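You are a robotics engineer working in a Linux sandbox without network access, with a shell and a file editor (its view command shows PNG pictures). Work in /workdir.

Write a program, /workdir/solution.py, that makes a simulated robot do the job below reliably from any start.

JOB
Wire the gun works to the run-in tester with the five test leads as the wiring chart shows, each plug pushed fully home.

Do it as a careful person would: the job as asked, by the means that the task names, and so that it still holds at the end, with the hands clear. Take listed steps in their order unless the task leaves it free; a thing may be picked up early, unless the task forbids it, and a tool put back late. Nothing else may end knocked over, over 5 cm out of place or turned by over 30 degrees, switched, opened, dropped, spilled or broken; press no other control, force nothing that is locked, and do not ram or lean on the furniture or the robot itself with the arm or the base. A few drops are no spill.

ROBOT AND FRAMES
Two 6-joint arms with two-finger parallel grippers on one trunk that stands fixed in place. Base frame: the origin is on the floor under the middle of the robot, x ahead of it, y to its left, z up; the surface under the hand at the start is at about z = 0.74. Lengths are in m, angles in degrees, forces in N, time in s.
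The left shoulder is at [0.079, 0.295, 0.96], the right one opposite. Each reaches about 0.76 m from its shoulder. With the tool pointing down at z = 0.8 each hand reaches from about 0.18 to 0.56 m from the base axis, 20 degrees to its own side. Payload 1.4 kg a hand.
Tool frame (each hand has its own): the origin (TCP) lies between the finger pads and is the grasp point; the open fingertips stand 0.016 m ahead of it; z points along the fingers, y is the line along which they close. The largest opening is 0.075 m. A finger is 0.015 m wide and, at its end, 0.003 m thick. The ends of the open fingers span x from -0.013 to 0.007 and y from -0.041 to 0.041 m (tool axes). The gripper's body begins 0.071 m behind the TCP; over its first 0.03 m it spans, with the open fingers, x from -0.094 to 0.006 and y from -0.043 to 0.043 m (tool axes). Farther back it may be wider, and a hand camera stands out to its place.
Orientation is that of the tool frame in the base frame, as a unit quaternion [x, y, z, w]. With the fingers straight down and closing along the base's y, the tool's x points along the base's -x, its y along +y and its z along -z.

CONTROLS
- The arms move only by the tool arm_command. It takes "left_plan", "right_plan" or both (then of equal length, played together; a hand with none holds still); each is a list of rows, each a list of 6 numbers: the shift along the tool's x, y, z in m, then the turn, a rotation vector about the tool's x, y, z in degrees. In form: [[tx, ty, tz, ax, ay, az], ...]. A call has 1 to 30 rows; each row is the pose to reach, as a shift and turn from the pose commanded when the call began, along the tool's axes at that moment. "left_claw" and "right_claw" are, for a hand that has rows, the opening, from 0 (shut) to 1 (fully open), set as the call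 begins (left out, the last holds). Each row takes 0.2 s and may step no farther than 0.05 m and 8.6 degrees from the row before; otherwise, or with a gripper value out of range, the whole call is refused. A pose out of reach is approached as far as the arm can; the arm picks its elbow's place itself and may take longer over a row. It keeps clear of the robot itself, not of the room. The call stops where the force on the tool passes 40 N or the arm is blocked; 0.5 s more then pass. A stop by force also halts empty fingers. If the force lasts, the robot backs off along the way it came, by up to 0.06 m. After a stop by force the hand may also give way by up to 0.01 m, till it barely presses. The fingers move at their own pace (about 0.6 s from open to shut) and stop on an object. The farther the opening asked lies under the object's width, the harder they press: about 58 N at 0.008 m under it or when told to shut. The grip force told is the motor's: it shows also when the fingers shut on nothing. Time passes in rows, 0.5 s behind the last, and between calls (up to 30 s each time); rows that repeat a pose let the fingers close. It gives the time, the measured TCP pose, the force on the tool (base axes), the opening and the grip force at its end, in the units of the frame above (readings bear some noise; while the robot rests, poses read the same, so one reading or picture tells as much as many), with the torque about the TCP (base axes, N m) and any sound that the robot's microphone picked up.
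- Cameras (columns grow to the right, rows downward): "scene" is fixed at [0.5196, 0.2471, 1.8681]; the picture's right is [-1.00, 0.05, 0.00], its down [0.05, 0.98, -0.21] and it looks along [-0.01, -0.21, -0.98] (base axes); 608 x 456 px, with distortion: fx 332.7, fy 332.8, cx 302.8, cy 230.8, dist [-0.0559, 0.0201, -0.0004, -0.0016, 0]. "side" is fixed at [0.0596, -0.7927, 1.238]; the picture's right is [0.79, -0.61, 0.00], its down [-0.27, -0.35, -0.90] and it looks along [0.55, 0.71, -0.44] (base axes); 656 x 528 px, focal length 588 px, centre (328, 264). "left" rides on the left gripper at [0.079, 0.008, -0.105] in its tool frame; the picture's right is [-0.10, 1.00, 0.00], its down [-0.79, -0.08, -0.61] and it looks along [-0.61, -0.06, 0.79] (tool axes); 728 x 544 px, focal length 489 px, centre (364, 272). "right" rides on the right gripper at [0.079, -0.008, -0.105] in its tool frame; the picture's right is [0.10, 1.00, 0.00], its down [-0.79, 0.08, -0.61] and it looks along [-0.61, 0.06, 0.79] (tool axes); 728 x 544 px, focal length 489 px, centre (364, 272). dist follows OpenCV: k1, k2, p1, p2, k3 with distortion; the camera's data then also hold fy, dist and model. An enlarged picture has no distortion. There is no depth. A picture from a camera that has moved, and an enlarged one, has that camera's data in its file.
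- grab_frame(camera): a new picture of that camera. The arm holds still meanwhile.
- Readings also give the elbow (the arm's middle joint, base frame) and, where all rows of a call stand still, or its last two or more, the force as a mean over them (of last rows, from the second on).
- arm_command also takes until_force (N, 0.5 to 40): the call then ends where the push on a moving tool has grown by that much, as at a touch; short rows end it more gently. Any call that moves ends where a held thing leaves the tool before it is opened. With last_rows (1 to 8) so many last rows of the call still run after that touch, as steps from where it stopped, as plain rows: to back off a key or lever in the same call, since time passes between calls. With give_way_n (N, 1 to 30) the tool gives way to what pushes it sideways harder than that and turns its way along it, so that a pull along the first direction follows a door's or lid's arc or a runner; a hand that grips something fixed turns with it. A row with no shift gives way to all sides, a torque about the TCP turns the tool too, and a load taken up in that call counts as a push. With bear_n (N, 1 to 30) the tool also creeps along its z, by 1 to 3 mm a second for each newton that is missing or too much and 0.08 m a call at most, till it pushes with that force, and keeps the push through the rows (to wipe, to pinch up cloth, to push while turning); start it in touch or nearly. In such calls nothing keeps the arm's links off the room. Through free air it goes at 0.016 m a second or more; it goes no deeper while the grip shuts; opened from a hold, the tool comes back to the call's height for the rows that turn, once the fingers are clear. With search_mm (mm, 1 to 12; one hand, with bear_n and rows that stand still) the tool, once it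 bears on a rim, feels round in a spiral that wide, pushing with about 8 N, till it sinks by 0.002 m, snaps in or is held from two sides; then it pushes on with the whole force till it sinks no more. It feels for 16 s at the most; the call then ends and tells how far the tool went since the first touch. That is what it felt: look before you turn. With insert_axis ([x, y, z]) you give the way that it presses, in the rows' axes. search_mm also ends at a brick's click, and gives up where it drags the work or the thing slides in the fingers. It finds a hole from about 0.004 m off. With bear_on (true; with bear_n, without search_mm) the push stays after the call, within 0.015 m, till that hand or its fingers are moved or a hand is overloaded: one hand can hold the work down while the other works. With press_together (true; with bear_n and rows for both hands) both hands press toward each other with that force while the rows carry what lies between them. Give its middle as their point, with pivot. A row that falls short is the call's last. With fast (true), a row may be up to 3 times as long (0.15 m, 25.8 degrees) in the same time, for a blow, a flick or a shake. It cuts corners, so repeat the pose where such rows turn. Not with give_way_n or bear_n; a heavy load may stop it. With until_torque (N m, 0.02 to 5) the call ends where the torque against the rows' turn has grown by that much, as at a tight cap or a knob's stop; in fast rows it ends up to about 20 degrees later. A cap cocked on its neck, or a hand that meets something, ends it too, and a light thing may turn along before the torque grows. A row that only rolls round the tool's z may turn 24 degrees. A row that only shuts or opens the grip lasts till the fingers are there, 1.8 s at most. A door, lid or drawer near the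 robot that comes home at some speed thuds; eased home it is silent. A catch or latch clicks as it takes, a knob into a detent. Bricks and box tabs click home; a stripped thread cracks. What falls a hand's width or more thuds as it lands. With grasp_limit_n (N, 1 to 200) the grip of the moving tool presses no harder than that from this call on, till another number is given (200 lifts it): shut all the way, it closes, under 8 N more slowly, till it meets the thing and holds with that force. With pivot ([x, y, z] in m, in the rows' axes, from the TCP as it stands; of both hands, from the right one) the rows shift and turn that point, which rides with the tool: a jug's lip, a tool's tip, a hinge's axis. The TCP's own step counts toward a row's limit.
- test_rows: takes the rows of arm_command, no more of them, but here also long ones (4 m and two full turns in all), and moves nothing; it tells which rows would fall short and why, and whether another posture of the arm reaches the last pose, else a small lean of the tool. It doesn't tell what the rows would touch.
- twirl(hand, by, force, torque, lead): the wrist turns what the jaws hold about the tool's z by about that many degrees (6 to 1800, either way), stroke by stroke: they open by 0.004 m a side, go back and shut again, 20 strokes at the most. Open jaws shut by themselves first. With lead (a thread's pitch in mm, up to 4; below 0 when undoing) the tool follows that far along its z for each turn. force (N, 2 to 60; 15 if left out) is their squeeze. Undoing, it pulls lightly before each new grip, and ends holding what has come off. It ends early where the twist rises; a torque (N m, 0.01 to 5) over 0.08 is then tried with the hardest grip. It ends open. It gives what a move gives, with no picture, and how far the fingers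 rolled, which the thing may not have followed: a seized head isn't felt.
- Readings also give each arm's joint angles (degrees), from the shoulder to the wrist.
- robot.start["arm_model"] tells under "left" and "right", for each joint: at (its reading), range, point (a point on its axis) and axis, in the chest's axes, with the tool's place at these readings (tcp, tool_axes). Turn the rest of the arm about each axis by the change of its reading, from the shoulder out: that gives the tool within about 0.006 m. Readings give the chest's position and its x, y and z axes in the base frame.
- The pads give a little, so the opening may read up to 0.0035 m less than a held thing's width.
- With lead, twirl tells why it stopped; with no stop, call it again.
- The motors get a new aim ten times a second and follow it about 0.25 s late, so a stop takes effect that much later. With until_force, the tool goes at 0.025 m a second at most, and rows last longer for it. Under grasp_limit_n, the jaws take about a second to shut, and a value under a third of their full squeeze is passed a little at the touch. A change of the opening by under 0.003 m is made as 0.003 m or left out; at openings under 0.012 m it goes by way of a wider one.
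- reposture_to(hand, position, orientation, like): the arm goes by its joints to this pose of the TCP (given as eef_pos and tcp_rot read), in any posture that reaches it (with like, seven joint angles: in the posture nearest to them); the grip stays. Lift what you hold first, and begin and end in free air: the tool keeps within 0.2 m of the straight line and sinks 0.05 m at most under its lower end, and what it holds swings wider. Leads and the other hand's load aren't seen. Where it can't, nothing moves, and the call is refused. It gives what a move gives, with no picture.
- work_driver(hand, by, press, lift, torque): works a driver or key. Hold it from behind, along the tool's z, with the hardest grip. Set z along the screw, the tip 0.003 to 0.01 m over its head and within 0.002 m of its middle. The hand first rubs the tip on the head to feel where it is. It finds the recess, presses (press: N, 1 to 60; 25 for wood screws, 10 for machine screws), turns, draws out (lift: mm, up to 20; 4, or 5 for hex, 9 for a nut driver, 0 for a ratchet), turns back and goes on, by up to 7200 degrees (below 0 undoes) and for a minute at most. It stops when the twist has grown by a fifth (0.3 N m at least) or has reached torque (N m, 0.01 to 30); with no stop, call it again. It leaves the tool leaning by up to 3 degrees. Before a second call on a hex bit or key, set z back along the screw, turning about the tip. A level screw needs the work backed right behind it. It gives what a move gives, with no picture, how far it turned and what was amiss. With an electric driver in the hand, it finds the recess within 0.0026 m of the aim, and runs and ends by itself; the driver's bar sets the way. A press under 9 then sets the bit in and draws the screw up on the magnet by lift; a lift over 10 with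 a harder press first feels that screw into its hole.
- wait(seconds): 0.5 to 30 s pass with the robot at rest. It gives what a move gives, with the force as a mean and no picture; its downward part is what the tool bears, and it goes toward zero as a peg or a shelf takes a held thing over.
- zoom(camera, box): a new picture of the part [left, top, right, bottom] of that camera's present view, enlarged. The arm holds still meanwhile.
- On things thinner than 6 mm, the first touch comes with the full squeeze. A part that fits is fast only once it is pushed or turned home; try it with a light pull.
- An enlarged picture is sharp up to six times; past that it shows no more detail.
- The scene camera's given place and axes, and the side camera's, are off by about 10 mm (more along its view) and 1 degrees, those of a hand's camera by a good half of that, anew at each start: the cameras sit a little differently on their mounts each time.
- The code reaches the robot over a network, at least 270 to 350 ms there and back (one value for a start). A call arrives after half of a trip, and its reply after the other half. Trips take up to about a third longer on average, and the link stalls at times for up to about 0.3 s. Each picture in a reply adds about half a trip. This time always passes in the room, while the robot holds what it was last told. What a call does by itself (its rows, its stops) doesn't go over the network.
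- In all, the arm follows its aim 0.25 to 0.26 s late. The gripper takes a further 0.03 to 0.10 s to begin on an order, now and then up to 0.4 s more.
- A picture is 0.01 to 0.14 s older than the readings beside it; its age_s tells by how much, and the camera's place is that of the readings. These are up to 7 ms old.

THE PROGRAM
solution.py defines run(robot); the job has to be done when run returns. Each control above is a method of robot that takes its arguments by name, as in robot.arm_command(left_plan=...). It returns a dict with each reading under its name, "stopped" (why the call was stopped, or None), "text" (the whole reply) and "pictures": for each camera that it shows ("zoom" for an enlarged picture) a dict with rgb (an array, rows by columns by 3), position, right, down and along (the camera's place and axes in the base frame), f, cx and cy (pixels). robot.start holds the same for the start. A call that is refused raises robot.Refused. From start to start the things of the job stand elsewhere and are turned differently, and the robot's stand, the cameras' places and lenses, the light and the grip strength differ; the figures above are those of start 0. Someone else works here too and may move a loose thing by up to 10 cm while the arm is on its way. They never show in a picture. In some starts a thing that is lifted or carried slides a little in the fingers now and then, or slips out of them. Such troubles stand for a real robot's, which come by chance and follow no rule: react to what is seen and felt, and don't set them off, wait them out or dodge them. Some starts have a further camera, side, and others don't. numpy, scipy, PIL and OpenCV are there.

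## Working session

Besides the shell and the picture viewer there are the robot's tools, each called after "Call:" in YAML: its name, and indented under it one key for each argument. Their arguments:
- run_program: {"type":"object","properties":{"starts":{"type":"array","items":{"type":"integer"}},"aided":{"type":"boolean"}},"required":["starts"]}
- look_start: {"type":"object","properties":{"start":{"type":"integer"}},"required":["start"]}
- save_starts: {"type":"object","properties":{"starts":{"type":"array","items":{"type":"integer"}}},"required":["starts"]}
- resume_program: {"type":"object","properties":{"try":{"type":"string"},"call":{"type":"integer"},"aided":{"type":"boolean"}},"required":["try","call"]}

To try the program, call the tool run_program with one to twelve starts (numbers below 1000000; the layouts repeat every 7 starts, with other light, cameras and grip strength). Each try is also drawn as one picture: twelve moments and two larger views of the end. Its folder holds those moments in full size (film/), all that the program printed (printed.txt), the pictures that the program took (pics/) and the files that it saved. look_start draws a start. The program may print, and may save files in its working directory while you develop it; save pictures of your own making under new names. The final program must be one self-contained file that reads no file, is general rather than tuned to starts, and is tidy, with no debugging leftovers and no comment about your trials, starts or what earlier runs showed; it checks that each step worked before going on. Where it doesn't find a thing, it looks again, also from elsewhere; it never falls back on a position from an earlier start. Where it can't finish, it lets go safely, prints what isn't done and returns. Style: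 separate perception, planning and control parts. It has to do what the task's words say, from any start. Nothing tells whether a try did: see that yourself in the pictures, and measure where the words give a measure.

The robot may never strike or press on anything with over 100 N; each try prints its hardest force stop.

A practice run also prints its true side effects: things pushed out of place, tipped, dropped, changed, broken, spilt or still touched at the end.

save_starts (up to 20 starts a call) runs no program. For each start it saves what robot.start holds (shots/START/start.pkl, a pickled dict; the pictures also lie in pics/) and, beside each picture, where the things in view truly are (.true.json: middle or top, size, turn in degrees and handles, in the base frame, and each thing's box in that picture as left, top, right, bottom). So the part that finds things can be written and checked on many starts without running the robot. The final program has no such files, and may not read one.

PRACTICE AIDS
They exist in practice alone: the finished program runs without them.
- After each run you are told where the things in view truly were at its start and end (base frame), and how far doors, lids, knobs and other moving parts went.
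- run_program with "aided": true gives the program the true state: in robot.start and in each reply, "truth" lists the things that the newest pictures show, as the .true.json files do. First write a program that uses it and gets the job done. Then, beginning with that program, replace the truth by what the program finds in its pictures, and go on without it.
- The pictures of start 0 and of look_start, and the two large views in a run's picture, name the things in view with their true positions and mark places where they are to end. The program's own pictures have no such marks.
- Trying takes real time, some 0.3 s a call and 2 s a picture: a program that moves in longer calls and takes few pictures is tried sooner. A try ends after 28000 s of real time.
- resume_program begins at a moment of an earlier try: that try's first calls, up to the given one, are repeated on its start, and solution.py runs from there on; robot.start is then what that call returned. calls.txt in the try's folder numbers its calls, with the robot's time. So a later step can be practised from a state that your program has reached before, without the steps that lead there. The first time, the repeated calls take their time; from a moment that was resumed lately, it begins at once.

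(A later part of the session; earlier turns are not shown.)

```bash
cd /workdir; cat src/h_arm.py
```

```text
# =============================================================================
# Control: one arm
# =============================================================================

TRAVEL_HEIGHT = 0.86
HELD_BACK = 0.018           # a hand this far from its command has met something
FREE_LAG = 0.007            # what friction and sag leave between them in free air
NEAR_ENOUGH = 0.009
TWIST = 8.0


class Setback(Exception):
    """A step that went wrong; a new look and a new plan may mend it."""


class Arm:
    """One arm: its readings, corrected by its model, and straight moves to true poses."""

    def __init__(self, robot, hand):
        start = robot.start
        chest = pose(start["chest position"],
                     Rotation.from_matrix(np.array(start["chest axes"]).T).as_matrix())
        self.robot, self.hand = robot, hand
        self.side = 1 if hand == "left" else -1
        self.kinematics = Kinematics(start["arm_model"][hand], chest)
        self.joints, self.swing = self.kinematics.home, 0.0
        self.note(start)
        self.commanded = self.read
        camera = reported_camera(start["pictures"][hand])
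        self.model = HandModel(self.kinematics, inverse(self.read) @ camera)
        self.frame = start["pictures"][hand]
        self.balance = np.ones(3)
        self.sounds = ""

    def note(self, reply):
        def reading(name):
            return np.array(reply[f"{self.hand}_{name}"], float)

        joints = reading("joint angles")[self.kinematics.used]
        self.swing = float(np.clip(self.swing + (joints[0] - self.joints[0]) / 0.25, -1, 1))
        self.joints = joints
        self.read = pose(reading("eef_pos"), Rotation.from_quat(reading("tcp_rot")).as_matrix())
        self.gap = float(reading("finger_gap"))
        self.force = reading("wrist_force")

    @property
    def pose(self):
        """Where the tool truly is."""
        return self.model.correction(self.joints, self.swing) @ self.read

    @property
    def lag(self):
        return np.linalg.norm(self.commanded[:3, 3] - self.read[:3, 3])

    def play(self, commands, opening=None, **options):
        """Commands these poses one after another; False where the robot stopped on the way."""
        if opening is not None:
            options[f"{self.hand}_claw"] = float(np.clip(opening / FULL_OPENING, 0, 1))
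        while commands:
            steps = [inverse(self.commanded) @ command for command in commands[:30]]
            rows = [[*step[:3, 3], *np.degrees(turn_vector(step[:3, :3]))] for step in steps]
            rows = np.array(list(takewhile(lambda row: np.linalg.norm(row[3:]) < 160, rows))).tolist()
            reply = self.robot.arm_command(**{f"{self.hand}_plan": rows}, **options)
            self.note(reply)
            self.sounds += "".join(line for line in reply["text"].splitlines() if line.startswith("heard"))
            self.commanded, commands = commands[len(rows) - 1], commands[len(rows):]
            fell_short = "out of reach" in reply["text"] and self.lag > FREE_LAG
            failed = reply["stopped"] or fell_short and (commands or self.lag > HELD_BACK)
            if failed or fell_short:
                self.commanded = self.read
            if failed:
                return False
        return True

    def path(self, targets, speed):
        """Commands that go through true poses, straight if the joints allow; None out of reach."""
        kinematics, commands = self.kinematics, [self.commanded]
        joints = kinematics.solve(self.commanded, self.joints)
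        joints = self.joints if joints is None else joints
        least_room = min(0.0, kinematics.room(joints) - 3.0)
        for target in targets:
            end = kinematics.solve(target)
            if end is not None:
                target = inverse(self.model.correction(end)) @ target
                end = kinematics.solve(target, end)
            if kinematics.room(end) < least_room:
                return None
            leg = line(commands[-1], target, speed)
            if not kinematics.follows(leg, joints, least_room):
                leg = kinematics.sweep(joints, end)
                if min(frame[2, 3] for frame in leg) < min(commands[-1][2, 3], target[2, 3]) - 0.012:
                    return None
            commands, joints = commands + leg, end
        return commands[1:] + commands[-1:]

    def move(self, *targets, speed=0.22, opening=None, **options):
        commands = self.path(targets, speed)
        if commands is None:
            raise Setback(f"the {self.hand} hand cannot reach its goal")
        if not self.play(commands, opening, **options):
            raise Setback(f"the {self.hand} hand was stopped on its way")
        self.give_way()
        if self.lag > FREE_LAG:         # a stop leaves the robot's own command a little off this one
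            self.commanded = self.read

    def give_way(self):
        """Takes the strain off a hand that is held back; tells whether it was."""
        if self.lag < HELD_BACK:
            return False
        self.play(line(self.commanded, self.read, 0.15) + [self.read])
        if self.lag > FREE_LAG:
            self.commanded = self.read
        return True

    def raised(self, frame, height=TRAVEL_HEIGHT):
        """The pose over a frame at a height, tilted if that is what it takes to get there."""
        over = shifted(frame, max(height - frame[2, 3], 0.0) * Z)
        options = [pose(over[:3, 3], tool_rotation(*(tool_angles(over[:3, :3]) + tilt * Y)))
                   for tilt in (0, -10, 10, -20, 20)]
        return next((option for option in options if self.kinematics.reaches(option, 2.0)), over)

    def travel(self, target, opening=None):
        """Goes up, over and down to a pose, by way of an easy posture if need be."""
        start = [self.raised(self.pose)] if self.pose[2, 3] < TRAVEL_HEIGHT - 0.005 else []
        end = [self.raised(target), target] if target[2, 3] < TRAVEL_HEIGHT - 0.005 else [target]
        middle = ((start or [self.pose])[0][:3, 3] + end[0][:3, 3]) / 2
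        easy = pose(middle, tool_rotation(self.kinematics.bearing(middle)))
        self.move(*(start + end if self.path(start + end, 0.22) else start + [easy] + end), opening=opening)

    def steer(self, target, share=1.0):
        """Turns the joints by just what lies between the tool and a true pose nearby."""
        tool = self.kinematics.chain(self.joints)[0]
        joints = self.kinematics.solve(tool @ inverse(self.pose) @ target, self.joints)
        if joints is None or not self.shift_aim([share * (joints - self.joints)], 3.0) or self.give_way():
            raise Setback(f"the {self.hand} hand is held back")

    def press(self, point, axis, force, advance=0.0):
        """Pushes a point of the tool along an axis, twisting to and fro against binding, and eases off.

        The joints are springs, so each is aimed ahead by just what the force will bend it.
        """
        jacobian = self.kinematics.jacobian(self.joints, point)
        bend = np.degrees(jacobian[:3].T @ axis * force / JOINT_STIFFNESS)
        twist = np.linalg.solve(jacobian, np.r_[0, 0, 0, TWIST * axis])
        ahead = np.degrees(np.linalg.solve(jacobian, np.r_[advance * axis, 0, 0, 0]))
        self.shift_aim([ahead + bend + way * twist for way in (1, -1, 1, -1)] + [ahead], 6.0)

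    def shift_aim(self, steps, pace):
        """Aims the joints at each of these steps from their present aim, at a pace in degrees a row."""
        def tool(joints):
            return self.kinematics.chain(joints)[0]

        aim = self.kinematics.solve(tool(self.joints) @ inverse(self.read) @ self.commanded, self.joints)
        if aim is None:
            raise Setback(f"the {self.hand} arm is at the end of its reach")
        base, commands = self.commanded @ inverse(tool(aim)), []
        lowest, highest = (self.kinematics.limits + [2.0, -2.0]).T
        aims = [aim] + [np.clip(aim + step, np.minimum(lowest, aim), np.maximum(highest, aim)) for step in steps]
        for start, end in zip(aims, aims[1:]):
            change = pose_error(tool(end), tool(start))
            rows = max(int(max(np.degrees(np.linalg.norm(change[3:])), 200 * np.linalg.norm(change[:3])) / pace) + 1, 2)
            commands += [base @ tool(joints) for joints in np.linspace(start, end, rows + 1)[1:]]
        return self.play(commands + commands[-1:])

    def settle(self, target, tolerance=0.001, rounds=3):
        """Works off what friction and sag leave between the tool and a target, or touches down close to it."""
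        def miss():
            return np.linalg.norm(target[:3, 3] - self.pose[:3, 3])

        try:
            for number in range(rounds):
                if miss() > tolerance:
                    self.steer(target, 0.8 if number else 1.0)
        except Setback:
            if miss() > NEAR_ENOUGH:
                raise

    def set_fingers(self, opening):
        return self.play([self.commanded] * 2, opening)

    def withdraw(self):
        """Lets go of whatever is held and rises clear of the bench."""
        self.set_fingers(max(self.gap, GRASP_OPENING))
        self.move(self.raised(self.pose))

    def shoot(self, point=None, width=180):
        """A picture, or an enlarged one of so many pixels round a point."""
        if point is None:
            return Shot(self, self.robot.grab_frame(camera=self.hand)["pictures"][self.hand])
        whole = np.array(self.frame["rgb"].shape[1::-1])
        size = whole * width / whole[0]
        middle = View(self.frame, self.pose @ self.model.mount, 1.0).project(point)
        corner = np.clip(middle - size / 2, 0, whole - size)
        reply = self.robot.zoom(camera=self.hand, box=[int(edge) for edge in (*corner, *(corner + size))])
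        return Shot(self, reply["pictures"]["zoom"])

    def view(self, shot):
        return View(shot.picture, self.model.camera(shot), self.balance)

    def look(self, point=None, width=180):
        """A view in which the hand itself is hidden."""
        view = self.view(self.shoot(point, width))
        for part in gripper_parts(self.gap)[:-1]:
            view.hide(part, self.pose)
        view.hidden = cv2.dilate(view.hidden, np.ones((3, 3)), iterations=round(view.focal / 400))
        return view

    def viewpoint(self, point, rotation, distance, row=140.0):
        """The tool pose that has a point at this distance and row, midway across the picture."""
        sight = self.model.mount[:3, :3] @ unit(np.array([0.0, row - self.frame["cy"], self.frame["f"]]))
        return pose(point - rotation @ (self.model.mount[:3, 3] + distance * sight), rotation)
```

```bash
cd /workdir; cat src/g_plan.py
```

```text
# =============================================================================
# Planning
# A plug goes into its socket held from behind. One that lies the wrong way for
# that is first taken from its pin's end and dragged round.
# =============================================================================

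GRASP_OPENING = 0.028
HOVER = 0.055
HARDEST_PUSH = 25.0
HAND_POINTS = np.concatenate(gripper_parts(GRASP_OPENING))
DRAG_RISE = 0.025
DRAG_RUN_IN = 0.14
TRAIL = 0.12                # the way over which a dragged lead swings in behind its plug
CROWDED = 0.03              # the share of the fingers' room that other leads may take up
OUTER_CORNER = np.array([0.30, 0.53])
LEAD_REACH = 0.40           # how far from a seated end the other one may be taken
HOIST = np.array([0.64, 0.49, 0.56])        # over the bench, from where a whole lead hangs free


class Grip:
    """A way to hold a lying plug; `tool` is the tool's pose in the plug's frame."""

    def __init__(self, reverse, tilt):
        self.reverse, self.tilt = reverse, tilt
        sine, cosine = np.sin(np.radians(tilt)), np.cos(np.radians(tilt))
        behind = 0.015 + (-0.008 if reverse else 0.022) * sine
        above = 0.015 * cosine + 0.006 * sine - PLUG_RADIUS + 0.002
        self.swing = 115.0 - 0.58 * tilt        # how far the hand can face away from its arm's bearing
        self.tool = pose([-behind, 0, above], tool_rotation(180 * reverse, tilt))

    def on(self, plug):
        """The tool's pose at a lying plug. For plugging in, it follows a tail that the lead holds up."""
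        pitch = pitch_of(plug[:, 0])
        return pitched(level(plug), pitch if self is PLUGGING_GRIP and pitch > 6 else 0) @ self.tool


PLUGGING_GRIP = Grip(False, 33)
DRAGGING_GRIPS = [Grip(reverse, tilt) for tilt in (3, 12, 22, -8, 33) for reverse in (True, False)]


def can_take(bench, arm, plug, grip, margin=0.008):
    """Whether the hand can come down on a plug without touching the fixtures."""
    tools = [shifted(grip.on(plug), rise * Z) for rise in (0.0, HOVER / 2, HOVER)]
    return (all(arm.kinematics.reaches(tool, 600 * margin) for tool in tools[::2])
            and bench.clearance(np.concatenate([apply(tool, HAND_POINTS) for tool in tools])).min() > margin)


def plugging_pose(arm, socket, tool=PLUGGING_GRIP.tool):
    """The plug's pose in a socket, rolled as suits the arm best, and the joints' room there."""
    def room(plug):
        joints = arm.kinematics.solve(plug @ tool)
        if joints is None:
            return -90.0
        jacobian = arm.kinematics.jacobian(joints, inverse(tool)[:3, 3])
        aim = joints + np.degrees(jacobian[:3].T @ plug[:3, 0] * HARDEST_PUSH / JOINT_STIFFNESS)
        return min(arm.kinematics.room(joints), arm.kinematics.room(aim) + 5.0)

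    rolls = sorted(range(-40, 41, 5), key=abs)
    plugs = [rolled(socket, roll) for roll in rolls]
    rooms = [room(plug) for plug in plugs]
    best = int(np.argmax(np.minimum(rooms, 18.0) - 0.1 * np.abs(rolls)))
    return plugs[best], rooms[best]


def able_arms(arms, socket):
    """The arms that can push a plug into a socket, the one with more room first."""
    rooms = {arm: plugging_pose(arm, socket)[1] for arm in arms}
    return [arm for arm in sorted(arms, key=rooms.get, reverse=True) if rooms[arm] > 4.0]


def urgent_plugs(bench, plugs, socket):
    """Of two plugs, one that must not be left lying, as the lead would then swing out over the bench's edge."""
    def room(plug):
        ends = np.array([apply(frame, -TAIL_END * X) for frame in (plug, socket)])
        bend = np.sqrt(max((LEAD_LENGTH / 2 - TAIL_END) ** 2 - (np.ptp(ends[:, 1]) / 2) ** 2, 0.0))
        return ends[:, 0].mean() - bend - bench.front_edge()

    return [plug for plug in sorted(plugs, key=room)[:1] if len(plugs) == 2 and room(plug) < 0.0]


def plan_plugging(bench, colour, plugs, takers):
    """An arm and a plug that it can take from behind as it lies, or None."""
    for plug in sorted(plugs, key=lambda plug: bench.crowding(colour, plug)):
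        for arm in takers:
            if bench.crowding(colour, plug) < CROWDED and all(
                    can_take(bench, arm, plug @ pose(rotation=yawed(off)), PLUGGING_GRIP, 0.006) for off in (-4, 4)):
                return arm, plug
    return None


def trailing(heading, way):
    """The heading that a plug has once it has been dragged along a straight way."""
    off = np.radians(wrap(heading - yaw_of(way.T)))
    left = 2 * np.arctan(np.tan(off / 2) * np.exp(-np.linalg.norm(way, axis=-1) / TRAIL))
    return heading + np.degrees(left - off)


def drag_poses(arm, grip, plug, corners):
    """The held plug's poses along a path, turned after its lead as far as the wrist allows.

    The last pose is turned on toward the arm's bearing, as the plug will spring back a little.
    """
    place, heading = plug[:2, 3], yaw_of(plug[:, 0])
    facing = 180 * grip.reverse
    heading = facing + arm.kinematics.bearing(place) + wrap(heading - facing - arm.kinematics.bearing(place))
    poses = []
    for number, corner in enumerate(corners, 1):
        count = int(np.linalg.norm(corner - place) / 0.07) + 1
        way = (corner - place) / count
        for steps_left in reversed(range(count)):
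            place, heading = place + way, trailing(heading, way)
            bearing = arm.kinematics.bearing(place)
            if number == len(corners) and not steps_left:
                heading += np.clip(wrap(bearing - heading), -25, 25)
            held = np.clip(heading, facing + bearing - grip.swing, facing + bearing + grip.swing)
            poses.append(pose([*place, plug[2, 3] + DRAG_RISE], yawed(held)))
    return poses


def rate_drags(bench, colour, plug, goal, within, taker):
    """Two-legged paths that leave a plug where that arm can take it from behind, best first."""
    x, y, angle = (values.ravel() for values in np.meshgrid(
        np.arange(0.27, 0.56, 0.02), np.arange(-0.56, 0.57, 0.02), np.radians(np.arange(0, 360, 15))))
    ends = np.c_[x, y]
    turns = ends - DRAG_RUN_IN * np.c_[np.cos(angle), np.sin(angle)]
    headings = trailing(trailing(yaw_of(plug[:, 0]), turns - plug[:2, 3]), ends - turns)
    margin = PLUGGING_GRIP.swing - np.abs(wrap(headings - taker.kinematics.bearing(ends)))
    axes = np.c_[np.cos(np.radians(headings)), np.sin(np.radians(headings))]
    to_leads, to_edge = bench.room_to_leads(), bench.room_to_edge()
    room = np.min([bench.at(to_leads, ends + along * axes) for along in (0.01, -0.015, -0.04)], axis=0)
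    good = (margin > 15) & (bench.at(to_edge, ends) > 0.06) & (bench.at(to_edge, turns) > 0.02)
    good &= (room > 0.012) & (np.linalg.norm(ends - taker.kinematics.points[0, :2], axis=1) < 0.52)
    to_goal = np.linalg.norm(ends - goal[:2], axis=1)
    good &= to_goal < within
    to_fixtures = bench.clearance(bench.places(0.035))
    for along, aside in product((0.03, -0.03, -0.09, -0.14), (-0.047, 0.047)):
        good &= bench.at(to_fixtures, ends + along * axes + aside * axes[:, ::-1] * [-1, 1]) > 0.015
    for anchor in bench.anchors(colour):
        good &= np.linalg.norm(np.stack([ends, turns]) - anchor, axis=-1).max(0) < LEAD_REACH
    crossed = bench.at(to_leads, np.linspace(plug[:2, 3], ends, 20)[3:]) < 0.015
    cost = (np.linalg.norm(turns - plug[:2, 3], axis=1) + 0.7 * to_goal
            - 0.005 * np.minimum(margin, 45) - 5.0 * np.minimum(room, 0.045) + 0.4 * crossed.mean(0)
            + 0.001 * np.abs(wrap(headings - np.degrees(angle))))
    return [(cost[i], turns[i], ends[i], headings[i]) for i in np.flatnonzero(good)[np.argsort(cost[good])]]


def possible_holds(bench, arms, plug):
    return [(arm, grip) for arm in arms
            for grip in [grip for grip in DRAGGING_GRIPS if can_take(bench, arm, plug, grip)][:2]]


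def can_carry(bench, arm, grip, poses):
    """Whether the hand can take what it holds through these poses and lay it down at the last."""
    points = np.concatenate([apply(held @ grip.tool, HAND_POINTS) for held in poses])
    return (bench.clearance(points).min() > 0.012 and can_take(bench, arm, shifted(poses[-1], -DRAG_RISE * Z), grip, 0.005)
            and all(arm.kinematics.reaches(held @ grip.tool, 3.0) for held in poses))


def drag_along(bench, holds, plug, corners):
    """The drag along these corners as (arm, plug, grip, poses), if one of the holds can make it."""
    for arm, grip in holds:
        poses = drag_poses(arm, grip, plug, corners)
        if can_carry(bench, arm, grip, poses):
            return arm, plug, grip, poses
    return None


def plan_drag(bench, colour, plugs, arms, takers, goal, within=np.inf):
    """The best drag that leaves one of the plugs near a goal and ready for one of the takers, or None."""
    plans = []
    for plug in plugs:
        holds = possible_holds(bench, arms, plug)
        for taker in takers if holds else []:
            for cost, corner, end, heading in rate_drags(bench, colour, plug, goal, within, taker)[:300]:
                serves = all(can_take(bench, taker, pose([*end, plug[2, 3]], yawed(heading + off)),
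                                      PLUGGING_GRIP) for off in (-8, 8))
                plan = drag_along(bench, holds, plug, (corner, end)) if serves else None
                if plan is not None:
                    plans.append((cost + 2.0 * bench.crowding(colour, plug), plan))
                    break
    return min(plans, key=lambda rated: rated[0])[1] if plans else None


def plan_pull(bench, colour, plug, stretches, arms):
    """A drag by the lead itself, which draws an awkward or hidden plug into the open; or None."""
    x, y = np.meshgrid(np.arange(0.26, 0.56, 0.02), np.arange(-0.56, 0.57, 0.02))
    ends = np.c_[x.ravel(), y.ravel()]
    ends = ends[bench.at(bench.room_to_edge(), ends) > 0.04]
    to_leads = bench.room_to_leads(colour)
    for stretch, beyond in stretches[:40]:
        holds = possible_holds(bench, arms, stretch)
        stuck = (stretch if plug is None else plug)[:2, 3]
        drawn = np.linalg.norm(ends - stuck, axis=1) - (0.0 if plug is None else beyond)
        landing = np.c_[ends + beyond * unit(stuck - ends), np.full(len(ends), stretch[2, 3])]
        worth = (np.minimum(drawn, 0.1) + np.minimum(bench.clearance(landing), 0.1)
                 + 2.0 * np.minimum(bench.at(to_leads, landing), 0.04)
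                 - 0.1 * np.linalg.norm(ends - stretch[:2, 3], axis=1))
        worth[drawn < 0.04] = -np.inf
        for anchor in bench.anchors(colour):
            worth[np.linalg.norm(ends - anchor, axis=1) > LEAD_REACH + 0.04 - beyond] = -np.inf
        for i in np.argsort(-worth)[:100] if holds else []:
            plan = drag_along(bench, holds, stretch, [ends[i]]) if worth[i] > -np.inf else None
            if plan is not None:
                return plan
    return None


def stuck_plugs(bench, colour, plugs, arms):
    """The plugs that lie too close to a fixture or to other leads to be taken."""
    return [plug for plug in plugs if bench.crowding(colour, plug) > CROWDED or not possible_holds(bench, arms, plug)]


def plan_drawing_out(bench, colour, plugs, arms):
    """A drag to the outer corner of the bench, which draws a lead away from the fixtures; or None."""
    plugs = sorted(plugs, key=lambda plug: -abs(plug[1, 3]))
    for plug in plugs:
        corner = OUTER_CORNER * [1, np.sign(plugs[0][1, 3])]
        if np.linalg.norm(plug[:2, 3] - corner) > 0.16:
            if plan := plan_drag(bench, colour, [plug], arms, arms, corner, 0.1):
                return plan
    return None


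def resting_places(bench, colour, kind):
    """Places to lay a plug that is taken out, best first: free ones, far out to the side where its lead lies."""
    socket, anchors = bench.socket(colour, kind)[:2, 3], bench.anchors(colour, kind)
    if anchors:
        side = 1 if socket[1] > anchors[0][1] else -1
        spots = [(x, side * y, 70 * side) for x, y in product(np.arange(0.26, 0.41, 0.02), np.arange(-0.1, 0.54, 0.02))
                 if np.linalg.norm([x, side * y] - anchors[0]) < LEAD_REACH]
    else:
        side = 1 if np.r_[PLACES[bench.lead(colour)], [socket]][:, 1].mean() > socket[1] else -1
        spots = [(x, way * y, 100 * way) for way, x, y in product((1, -1), (0.47, 0.44, 0.41), (0.48, 0.51, 0.54))]
    places = [pose([x, y, bench.height + PLUG_RADIUS], yawed(heading)) for x, y, heading in spots]
    to_leads = bench.room_to_leads()
    return sorted(places, key=lambda place: -side * place[1, 3] - 20 * min(bench.at(to_leads, apply(place, PLUG_MIDDLE)), 0.035))


def plan_unplugging(bench, colour, kind, arms):
    """An arm to pull a plug out, and the plug's way from there to a resting place; or None.

    A lead whose other end is loose is hoisted on the way, which draws that end up from wherever it is.
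    """
    socket = bench.socket(colour, kind)
    homes = {arm: plugging_pose(arm, socket)[0] for arm in able_arms(arms, socket)}
    for place, (arm, home) in product(resting_places(bench, colour, kind), homes.items()):
        poses = [shifted(home @ pose(-0.07 * X), 0.06 * Z), shifted(place, 0.09 * Z), shifted(place, DRAG_RISE * Z)]
        if not bench.anchors(colour, kind):
            side = np.sign(place[1, 3])
            poses.insert(1, pitched(pose(HOIST * [1, side, 1] + bench.height * Z, yawed(side * 20)), -55))
        if can_carry(bench, arm, PLUGGING_GRIP, poses):
            return arm, poses
    return None


def first_end(bench, colour):
    """The panel to plug into next: while both are open, the one nearer to the lead."""
    middle = PLACES[bench.lead(colour)].mean(0) if bench.lead(colour).any() else np.zeros(2)
    return min(bench.open_ends(colour), key=lambda kind: np.linalg.norm(bench.socket(colour, kind)[:2, 3] - middle))


def choose_lead(bench, colours):
    """Of these leads, the one whose plugs lie nearest the way of all the others."""
    front = np.mean([panel[:3, 3] for panel in bench.panels.values()], axis=0) - 0.3 * X

    def rank(colour):
        plugs = [plug for _, plug in bench.loose_plugs(colour)]
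        missing = len(bench.open_ends(colour)) - len(plugs)
        return missing + sum(np.linalg.norm(plug[:3, 3] - front) + bench.crowding(colour, plug)
                             for plug in plugs) / max(len(plugs), 1)

    return min(colours, key=rank)
```

```bash
cd /workdir; cat src/j_skills.py
```

```text
# =============================================================================
# Control: handling a plug
# =============================================================================

FLAT_GAPS = (0.0105, 0.0145)        # the fingers' opening on a plug's sides
EDGE_GAPS = (0.0105, 0.0190)        # and on one that lies rolled onto an edge
FIRST_PUSH = 8.0
PUSHES = (15.0, 18.0, 21.0, HARDEST_PUSH)
SNAG_FORCES = (14.0, 22.0)          # the second is for postures where friction alone passes the first
MOST_TIP = 18.0
PIN_TIP = pose(PIN_LENGTH * X)
AIM_OFFSETS = ((0, 0), (0, 0), (0, 0.0015), (0.0015, 0), (-0.0015, 0), (0, -0.0015))


def note(*words):
    pass


def sight_plug(arm, bench, colour, plug):
    """The lying plug's pose from a new look, which shows whether it is still there."""
    middle = apply(plug, PLUG_MIDDLE)
    places = bench.places(PLUG_RADIUS)
    row, column = np.rint((middle[:2] - PLACES[0, 0]) / CELL).astype(int)
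    nearby = places[max(row - 35, 0):row + 36, max(column - 35, 0):column + 36]
    fits = [(match + 0.04 * (seen[:3, 0] @ plug[:3, 0] - 1), seen)
            for match, seen in find_plugs(bench.screen(arm.look()), colour, nearby, (0, 11, 22))]
    for _, seen in distinct_plugs(fits, 0.5):
        if np.linalg.norm(apply(seen, PLUG_MIDDLE) - middle) < 0.025:
            return seen
    raise Setback(f"the {colour} plug is no longer where it was")


def zoom_on_plug(arm, colour, guesses, doubt, least_agreeing=0.22):
    """A plug's pose, close to one of the guesses, from an enlarged picture."""
    camera = View(arm.frame, arm.pose @ arm.model.mount, 1.0)
    extent = np.ptp(camera.project(PLUG_BODY, guesses[0]), axis=0).max()
    view = arm.look(apply(guesses[0], PLUG_MIDDLE), max(1.35 * extent + 70, 170))
    evidence = plug_evidence(view, colour)
    seen, agreeing = max((fit_plug([view], colour, guess, doubt) for guess in guesses),
                         key=lambda fit: fit[1] + plug_match(view, evidence, fit[0]))
    note("zoom", round(agreeing, 2), pose_error(inverse(guesses[0]) @ seen, np.eye(4)))
    if agreeing < least_agreeing:
        raise Setback(f"the {colour} plug cannot be made out")
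    return seen


def locate_socket(arm, bench, colour, kind):
    """A socket's pose as the hand's camera sees it now; None where its panel cannot be made out."""
    known, view, fits = bench.panels[kind], arm.look(), []
    for y, z in product((0.0, -0.004, 0.004), repeat=2):
        fits.append(fit_panel(view, kind, known @ pose([0, y, z]), 0.004, 0.02))
        if fits[-1][1] > 110:
            break
    panel, agreeing = max(fits, key=lambda fit: fit[1])
    note("panel", agreeing, pose_error(panel, known))
    return panel @ inverse(known) @ bench.socket(colour, kind) if agreeing > 45 else None


def measure_gap(arm, bench, colour, kind):
    """How far a plug stands out from its socket; None where the camera sees no plug there."""
    socket = locate_socket(arm, bench, colour, kind)
    if socket is None:
        socket = bench.socket(colour, kind)
    return plug_gap(arm.look(apply(socket, PLUG_MIDDLE), 200), colour, socket)


class Handling:
    """One hand's work on one plug.

    While the plug is held, `hold` is its pose in the tool's frame, leaving out its `roll` about the pin.
    """

    def __init__(self, arm, bench, colour):
        self.arm, self.bench, self.colour = arm, bench, colour
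        self.hold = self.origin = None
        self.roll, self.carried = 0.0, False

    @property
    def plug(self):
        return self.arm.pose @ self.hold

    def tool(self, plug):
        """The tool's pose that has the held plug at this pose."""
        return plug @ inverse(self.hold)

    def holds_plug(self):
        least, most = EDGE_GAPS if abs(self.roll) > 15 else FLAT_GAPS
        return least < self.arm.gap < most

    def check_hold(self):
        if not self.holds_plug():
            raise Setback(f"the {self.colour} plug is not properly between the fingers")

    def take(self, plug, grip):
        """Comes down on a lying plug, looking again on the way, and shuts the fingers on it."""
        arm = self.arm
        arm.travel(shifted(grip.on(plug), HOVER * Z), opening=0.05)
        plug = sight_plug(arm, self.bench, self.colour, plug)
        if not can_take(self.bench, arm, plug, grip, 0.002):
            raise Setback(f"the {self.colour} plug has moved out of reach")
        arm.move(shifted(grip.on(plug), 0.025 * Z), opening=GRASP_OPENING)
        guesses = [rolled(pitched(level(plug), pitch), roll)
                   for pitch in {0, round(pitch_of(plug[:, 0]))} for roll in (0, 22, -22, 45)]
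        plug = zoom_on_plug(arm, self.colour, guesses, (0.004, 0.004, 0.002, 0.15, 0.03, 0.05))
        arm.steer(shifted(grip.on(plug), 0.007 * Z))
        arm.settle(grip.on(plug), 0.0022)
        if grip is PLUGGING_GRIP:
            plug = zoom_on_plug(arm, self.colour, [plug], (0.002, 0.002, 0.001, 0.1, 0.02, 0.03))
            arm.settle(grip.on(plug), 0.0028)
        self.origin = level(plug)
        self.grasp(plug, grip)

    def pinch(self, stretch, grip):
        """Comes down on a stretch of the lead and shuts the fingers on it, their tips on the bench."""
        arm = self.arm
        arm.travel(shifted(stretch @ grip.tool, HOVER * Z), opening=0.05)
        self.bench.forget()
        self.bench.absorb(arm.look())
        points = PLACES[self.bench.lead(self.colour)]
        seen = lead_stretch(points, apply(stretch, PLUG_MIDDLE)[:2], self.bench.height) if len(points) else None
        if seen is None:
            raise Setback(f"the {self.colour} lead is no longer where it was")
        stretch = shifted(stretch, apply(seen, PLUG_MIDDLE) - apply(stretch, PLUG_MIDDLE))
        arm.move(shifted(stretch @ grip.tool, 0.02 * Z), opening=0.022)
        arm.steer(shifted(stretch @ grip.tool, 0.007 * Z))
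        arm.settle(shifted(stretch @ grip.tool, -0.002 * Z), 0.0, 1)
        arm.set_fingers(0.0)
        self.hold, self.origin = inverse(grip.tool), stretch

    def grasp(self, plug, grip):
        """Shuts the fingers, which centre the plug and, unless they meet its edges, square it."""
        self.arm.set_fingers(0.0)
        off = pose_error(inverse(self.arm.pose @ inverse(grip.tool)) @ plug, np.eye(4))
        note("grasp", off)
        self.hold = inverse(grip.tool) @ small_pose(off * [1, 0, 1, 0, grip is PLUGGING_GRIP, 0])
        self.roll = np.degrees(off[3])
        self.check_hold()

    def drag(self, poses):
        """Lifts the plug a little and draws it through these poses, unless its lead gets caught."""
        arm = self.arm
        lifted = shifted(arm.pose, DRAG_RISE * Z)
        arm.move(lifted)
        for force in SNAG_FORCES:
            with suppress(Setback):
                return arm.move(*map(self.tool, poses), speed=0.2, until_force=force)
            if np.linalg.norm(pose_error(arm.pose, lifted)[:3]) > 0.025:
                break
        raise Setback(f"the {self.colour} lead would not follow")

    def put_down(self):
        """Lays the plug on the bench below and leaves it there."""
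        lying = level(self.plug)
        lying[2, 3] = self.origin[2, 3] + 0.001
        self.arm.move(self.tool(shifted(lying, 0.015 * Z)))
        self.arm.steer(self.tool(lying))
        self.arm.settle(self.tool(lying), 0.003, 1)
        self.let_go(HOVER * Z)
        return lying

    def let_go(self, way):
        self.hold = None
        self.arm.set_fingers(GRASP_OPENING)
        self.arm.move(shifted(self.arm.pose, way))

    def plug_in(self, kind):
        """Carries the plug round to its socket, guides the pin in and pushes it home."""
        arm = self.arm
        self.measure_hold()
        home, _ = plugging_pose(arm, self.bench.socket(self.colour, kind), inverse(self.hold))
        self.carried = True
        arm.travel(self.tool(shifted(home @ pose(-0.06 * X), 0.012 * Z)))
        self.check_hold()
        arm.move(self.tool(shifted(home @ pose(-0.036 * X), 0.006 * Z)))
        home = self.measure_home(kind, home)
        for offset in AIM_OFFSETS:
            self.approach(home, 0.015)
            self.check_hold()
            home = self.measure_home(kind, home)
            self.measure_hold((0, -24, 24, -38, 38))
            if self.enter(kind, shifted(home, [0, *offset])):
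                self.bench.seated.add((self.colour, kind))
                return self.press_home(home)
        raise Setback(f"the {self.colour} plug would not go into the {kind}")

    def measure_hold(self, tips=(0,), least_agreeing=0.2):
        """Looks how the plug sits in the fingers, where it may have tipped by these angles."""
        rolls, roll_doubt = ((0.0,), 0.01) if self.arm.gap < FLAT_GAPS[1] else ((self.roll, 25, 45, -25), 0.1)
        guesses = [rolled(pitched(self.plug, tip, PLUGGING_GRIP.tool[:3, 3]), roll) for tip in tips for roll in rolls]
        doubt = (0.001, 0.0005, 0.001, roll_doubt, 0.02, 0.01)
        seen = zoom_on_plug(self.arm, self.colour, guesses, doubt, least_agreeing)
        if seen[:3, 0] @ self.plug[:3, 0] < np.cos(np.radians(MOST_TIP)):
            raise Setback(f"the {self.colour} plug has tipped in the fingers")
        self.roll = np.degrees(pose_error(inverse(self.plug) @ seen, np.eye(4))[3])
        self.hold = inverse(self.arm.pose) @ rolled(seen, -self.roll)

    def measure_home(self, kind, home):
        """The plug's place in its socket, corrected by what the hand's camera sees now."""
        socket = locate_socket(self.arm, self.bench, self.colour, kind)
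        return home if socket is None else pose(socket[:3, 3], home[:3, :3])

    def tip_error(self, home):
        """Where the pin's tip is from the socket's mouth, and how it is turned."""
        return pose_error(self.plug @ PIN_TIP, home)

    def approach(self, home, distance):
        """Steps to this distance from the socket; gives how far aside the tip then is.

        The tip keeps to the camera's line of sight, along which a wrong distance does no harm.
        """
        axis, sight = home[:3, 0], home[:3, 3] - (self.arm.pose @ self.arm.model.mount)[:3, 3]
        sight /= sight @ axis
        self.arm.steer(self.tool(shifted(home, -distance * (sight if distance > 0 else axis)) @ inverse(PIN_TIP)))
        error = self.tip_error(home)[:3]
        note("tip", self.tip_error(home))
        return np.linalg.norm(error - (error @ axis) * sight)

    def enter(self, kind, home):
        """Puts the pin into its socket and tries it with a light push; True where it went in.

        The joints stick in very short steps, so a poor approach is begun again, not corrected.
        """
        arm, axis = self.arm, home[:3, 0]
        for runs_left in (3, 2, 1, 0):
            self.approach(home, 0.009)
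            if self.approach(home, 0.003) < 0.0013 or not runs_left:
                break
            self.approach(home, 0.022)
            self.approach(home, 0.015)
        self.approach(home, -0.003)
        arm.sounds = ""
        self.press(home, FIRST_PUSH, 0.008)
        if "snap" in arm.sounds:
            return True
        self.check_hold()
        self.measure_hold(least_agreeing=0.0)       # so close up, the panel tints the plug's edges
        error = self.tip_error(self.measure_home(kind, home))
        note("entered", error)
        if error[:3] @ axis > 0.003:
            return True
        arm.move(shifted(arm.pose, -0.022 * axis))
        return False

    def press(self, home, force, advance=0.0):
        self.arm.press(apply(self.hold, PIN_LENGTH / 2 * X), home[:3, 0], force, advance)
        note("pressed", force, self.arm.sounds, self.tip_error(home))

    def press_home(self, home):
        """Pushes firmly, then harder until the plug has snapped in, and lets go; tells whether it has."""
        self.origin = None
        self.press(home, PUSHES[0], 0.003)
        for force in PUSHES[1:]:
            if "snap" not in self.arm.sounds:
                self.press(home, force)
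        self.let_go(0.05 * Z - 0.025 * home[:3, 0])
        return "snap" in self.arm.sounds

    def take_in_socket(self, kind, gap):
        """Takes hold of a plug that sits in its socket with this gap; gives its pose when home."""
        arm = self.arm
        home, _ = plugging_pose(arm, self.bench.socket(self.colour, kind))
        arm.travel(shifted(home @ pose(-(gap + 0.02) * X) @ PLUGGING_GRIP.tool, 0.035 * Z), opening=GRASP_OPENING)
        home = self.measure_home(kind, home)
        plug = home @ pose(-gap * X)
        arm.steer(shifted(plug @ PLUGGING_GRIP.tool, 0.012 * Z - 0.008 * X))
        arm.settle(plug @ PLUGGING_GRIP.tool, 0.002)
        self.grasp(rolled(plug, 45), PLUGGING_GRIP)
        arm.sounds = ""
        return home

    def unplug(self, kind, poses):
        """Pulls a plug straight out of its socket, draws it off through two poses and lowers it through the rest."""
        home = self.take_in_socket(kind, 0.0)
        for _ in range(6):
            self.press(home, 0.0, -0.012)
            if self.tip_error(home)[:3] @ home[:3, 0] < 0.0:
                break
        else:
            raise Setback(f"the {self.colour} plug would not come out of the {kind}")
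        self.bench.seated.discard((self.colour, kind))
        self.origin, self.carried = level(home @ pose(-0.12 * X)), True
        self.origin[2, 3] = self.bench.height + PLUG_RADIUS + 0.002
        self.arm.steer(self.tool(self.plug @ pose(-0.02 * X)))
        self.drag(poses[:2])
        self.arm.move(*map(self.tool, poses[2:]), speed=0.06)
        self.put_down()

    def give_up(self):
        """Lays down what is still held: where it was taken from, if it has been lifted to the fixtures."""
        arm = self.arm
        lost = self.hold is None or self.origin is None or self.carried and arm.gap < FLAT_GAPS[0]
        rise = 0.0 if lost else self.plug[2, 3] - self.origin[2, 3]
        with suppress(Setback):
            if rise > 0.008:
                if self.carried:
                    arm.steer(self.tool(self.plug @ pose(-0.03 * X)))       # held back if the pin has caught
                if self.carried or rise > 2 * DRAG_RISE:
                    arm.travel(self.tool(shifted(self.origin, DRAG_RISE * Z)))
                return self.put_down()
        self.let_go(0.04 * Z - (0.02 * X if self.carried or self.origin is None else 0.0))
```

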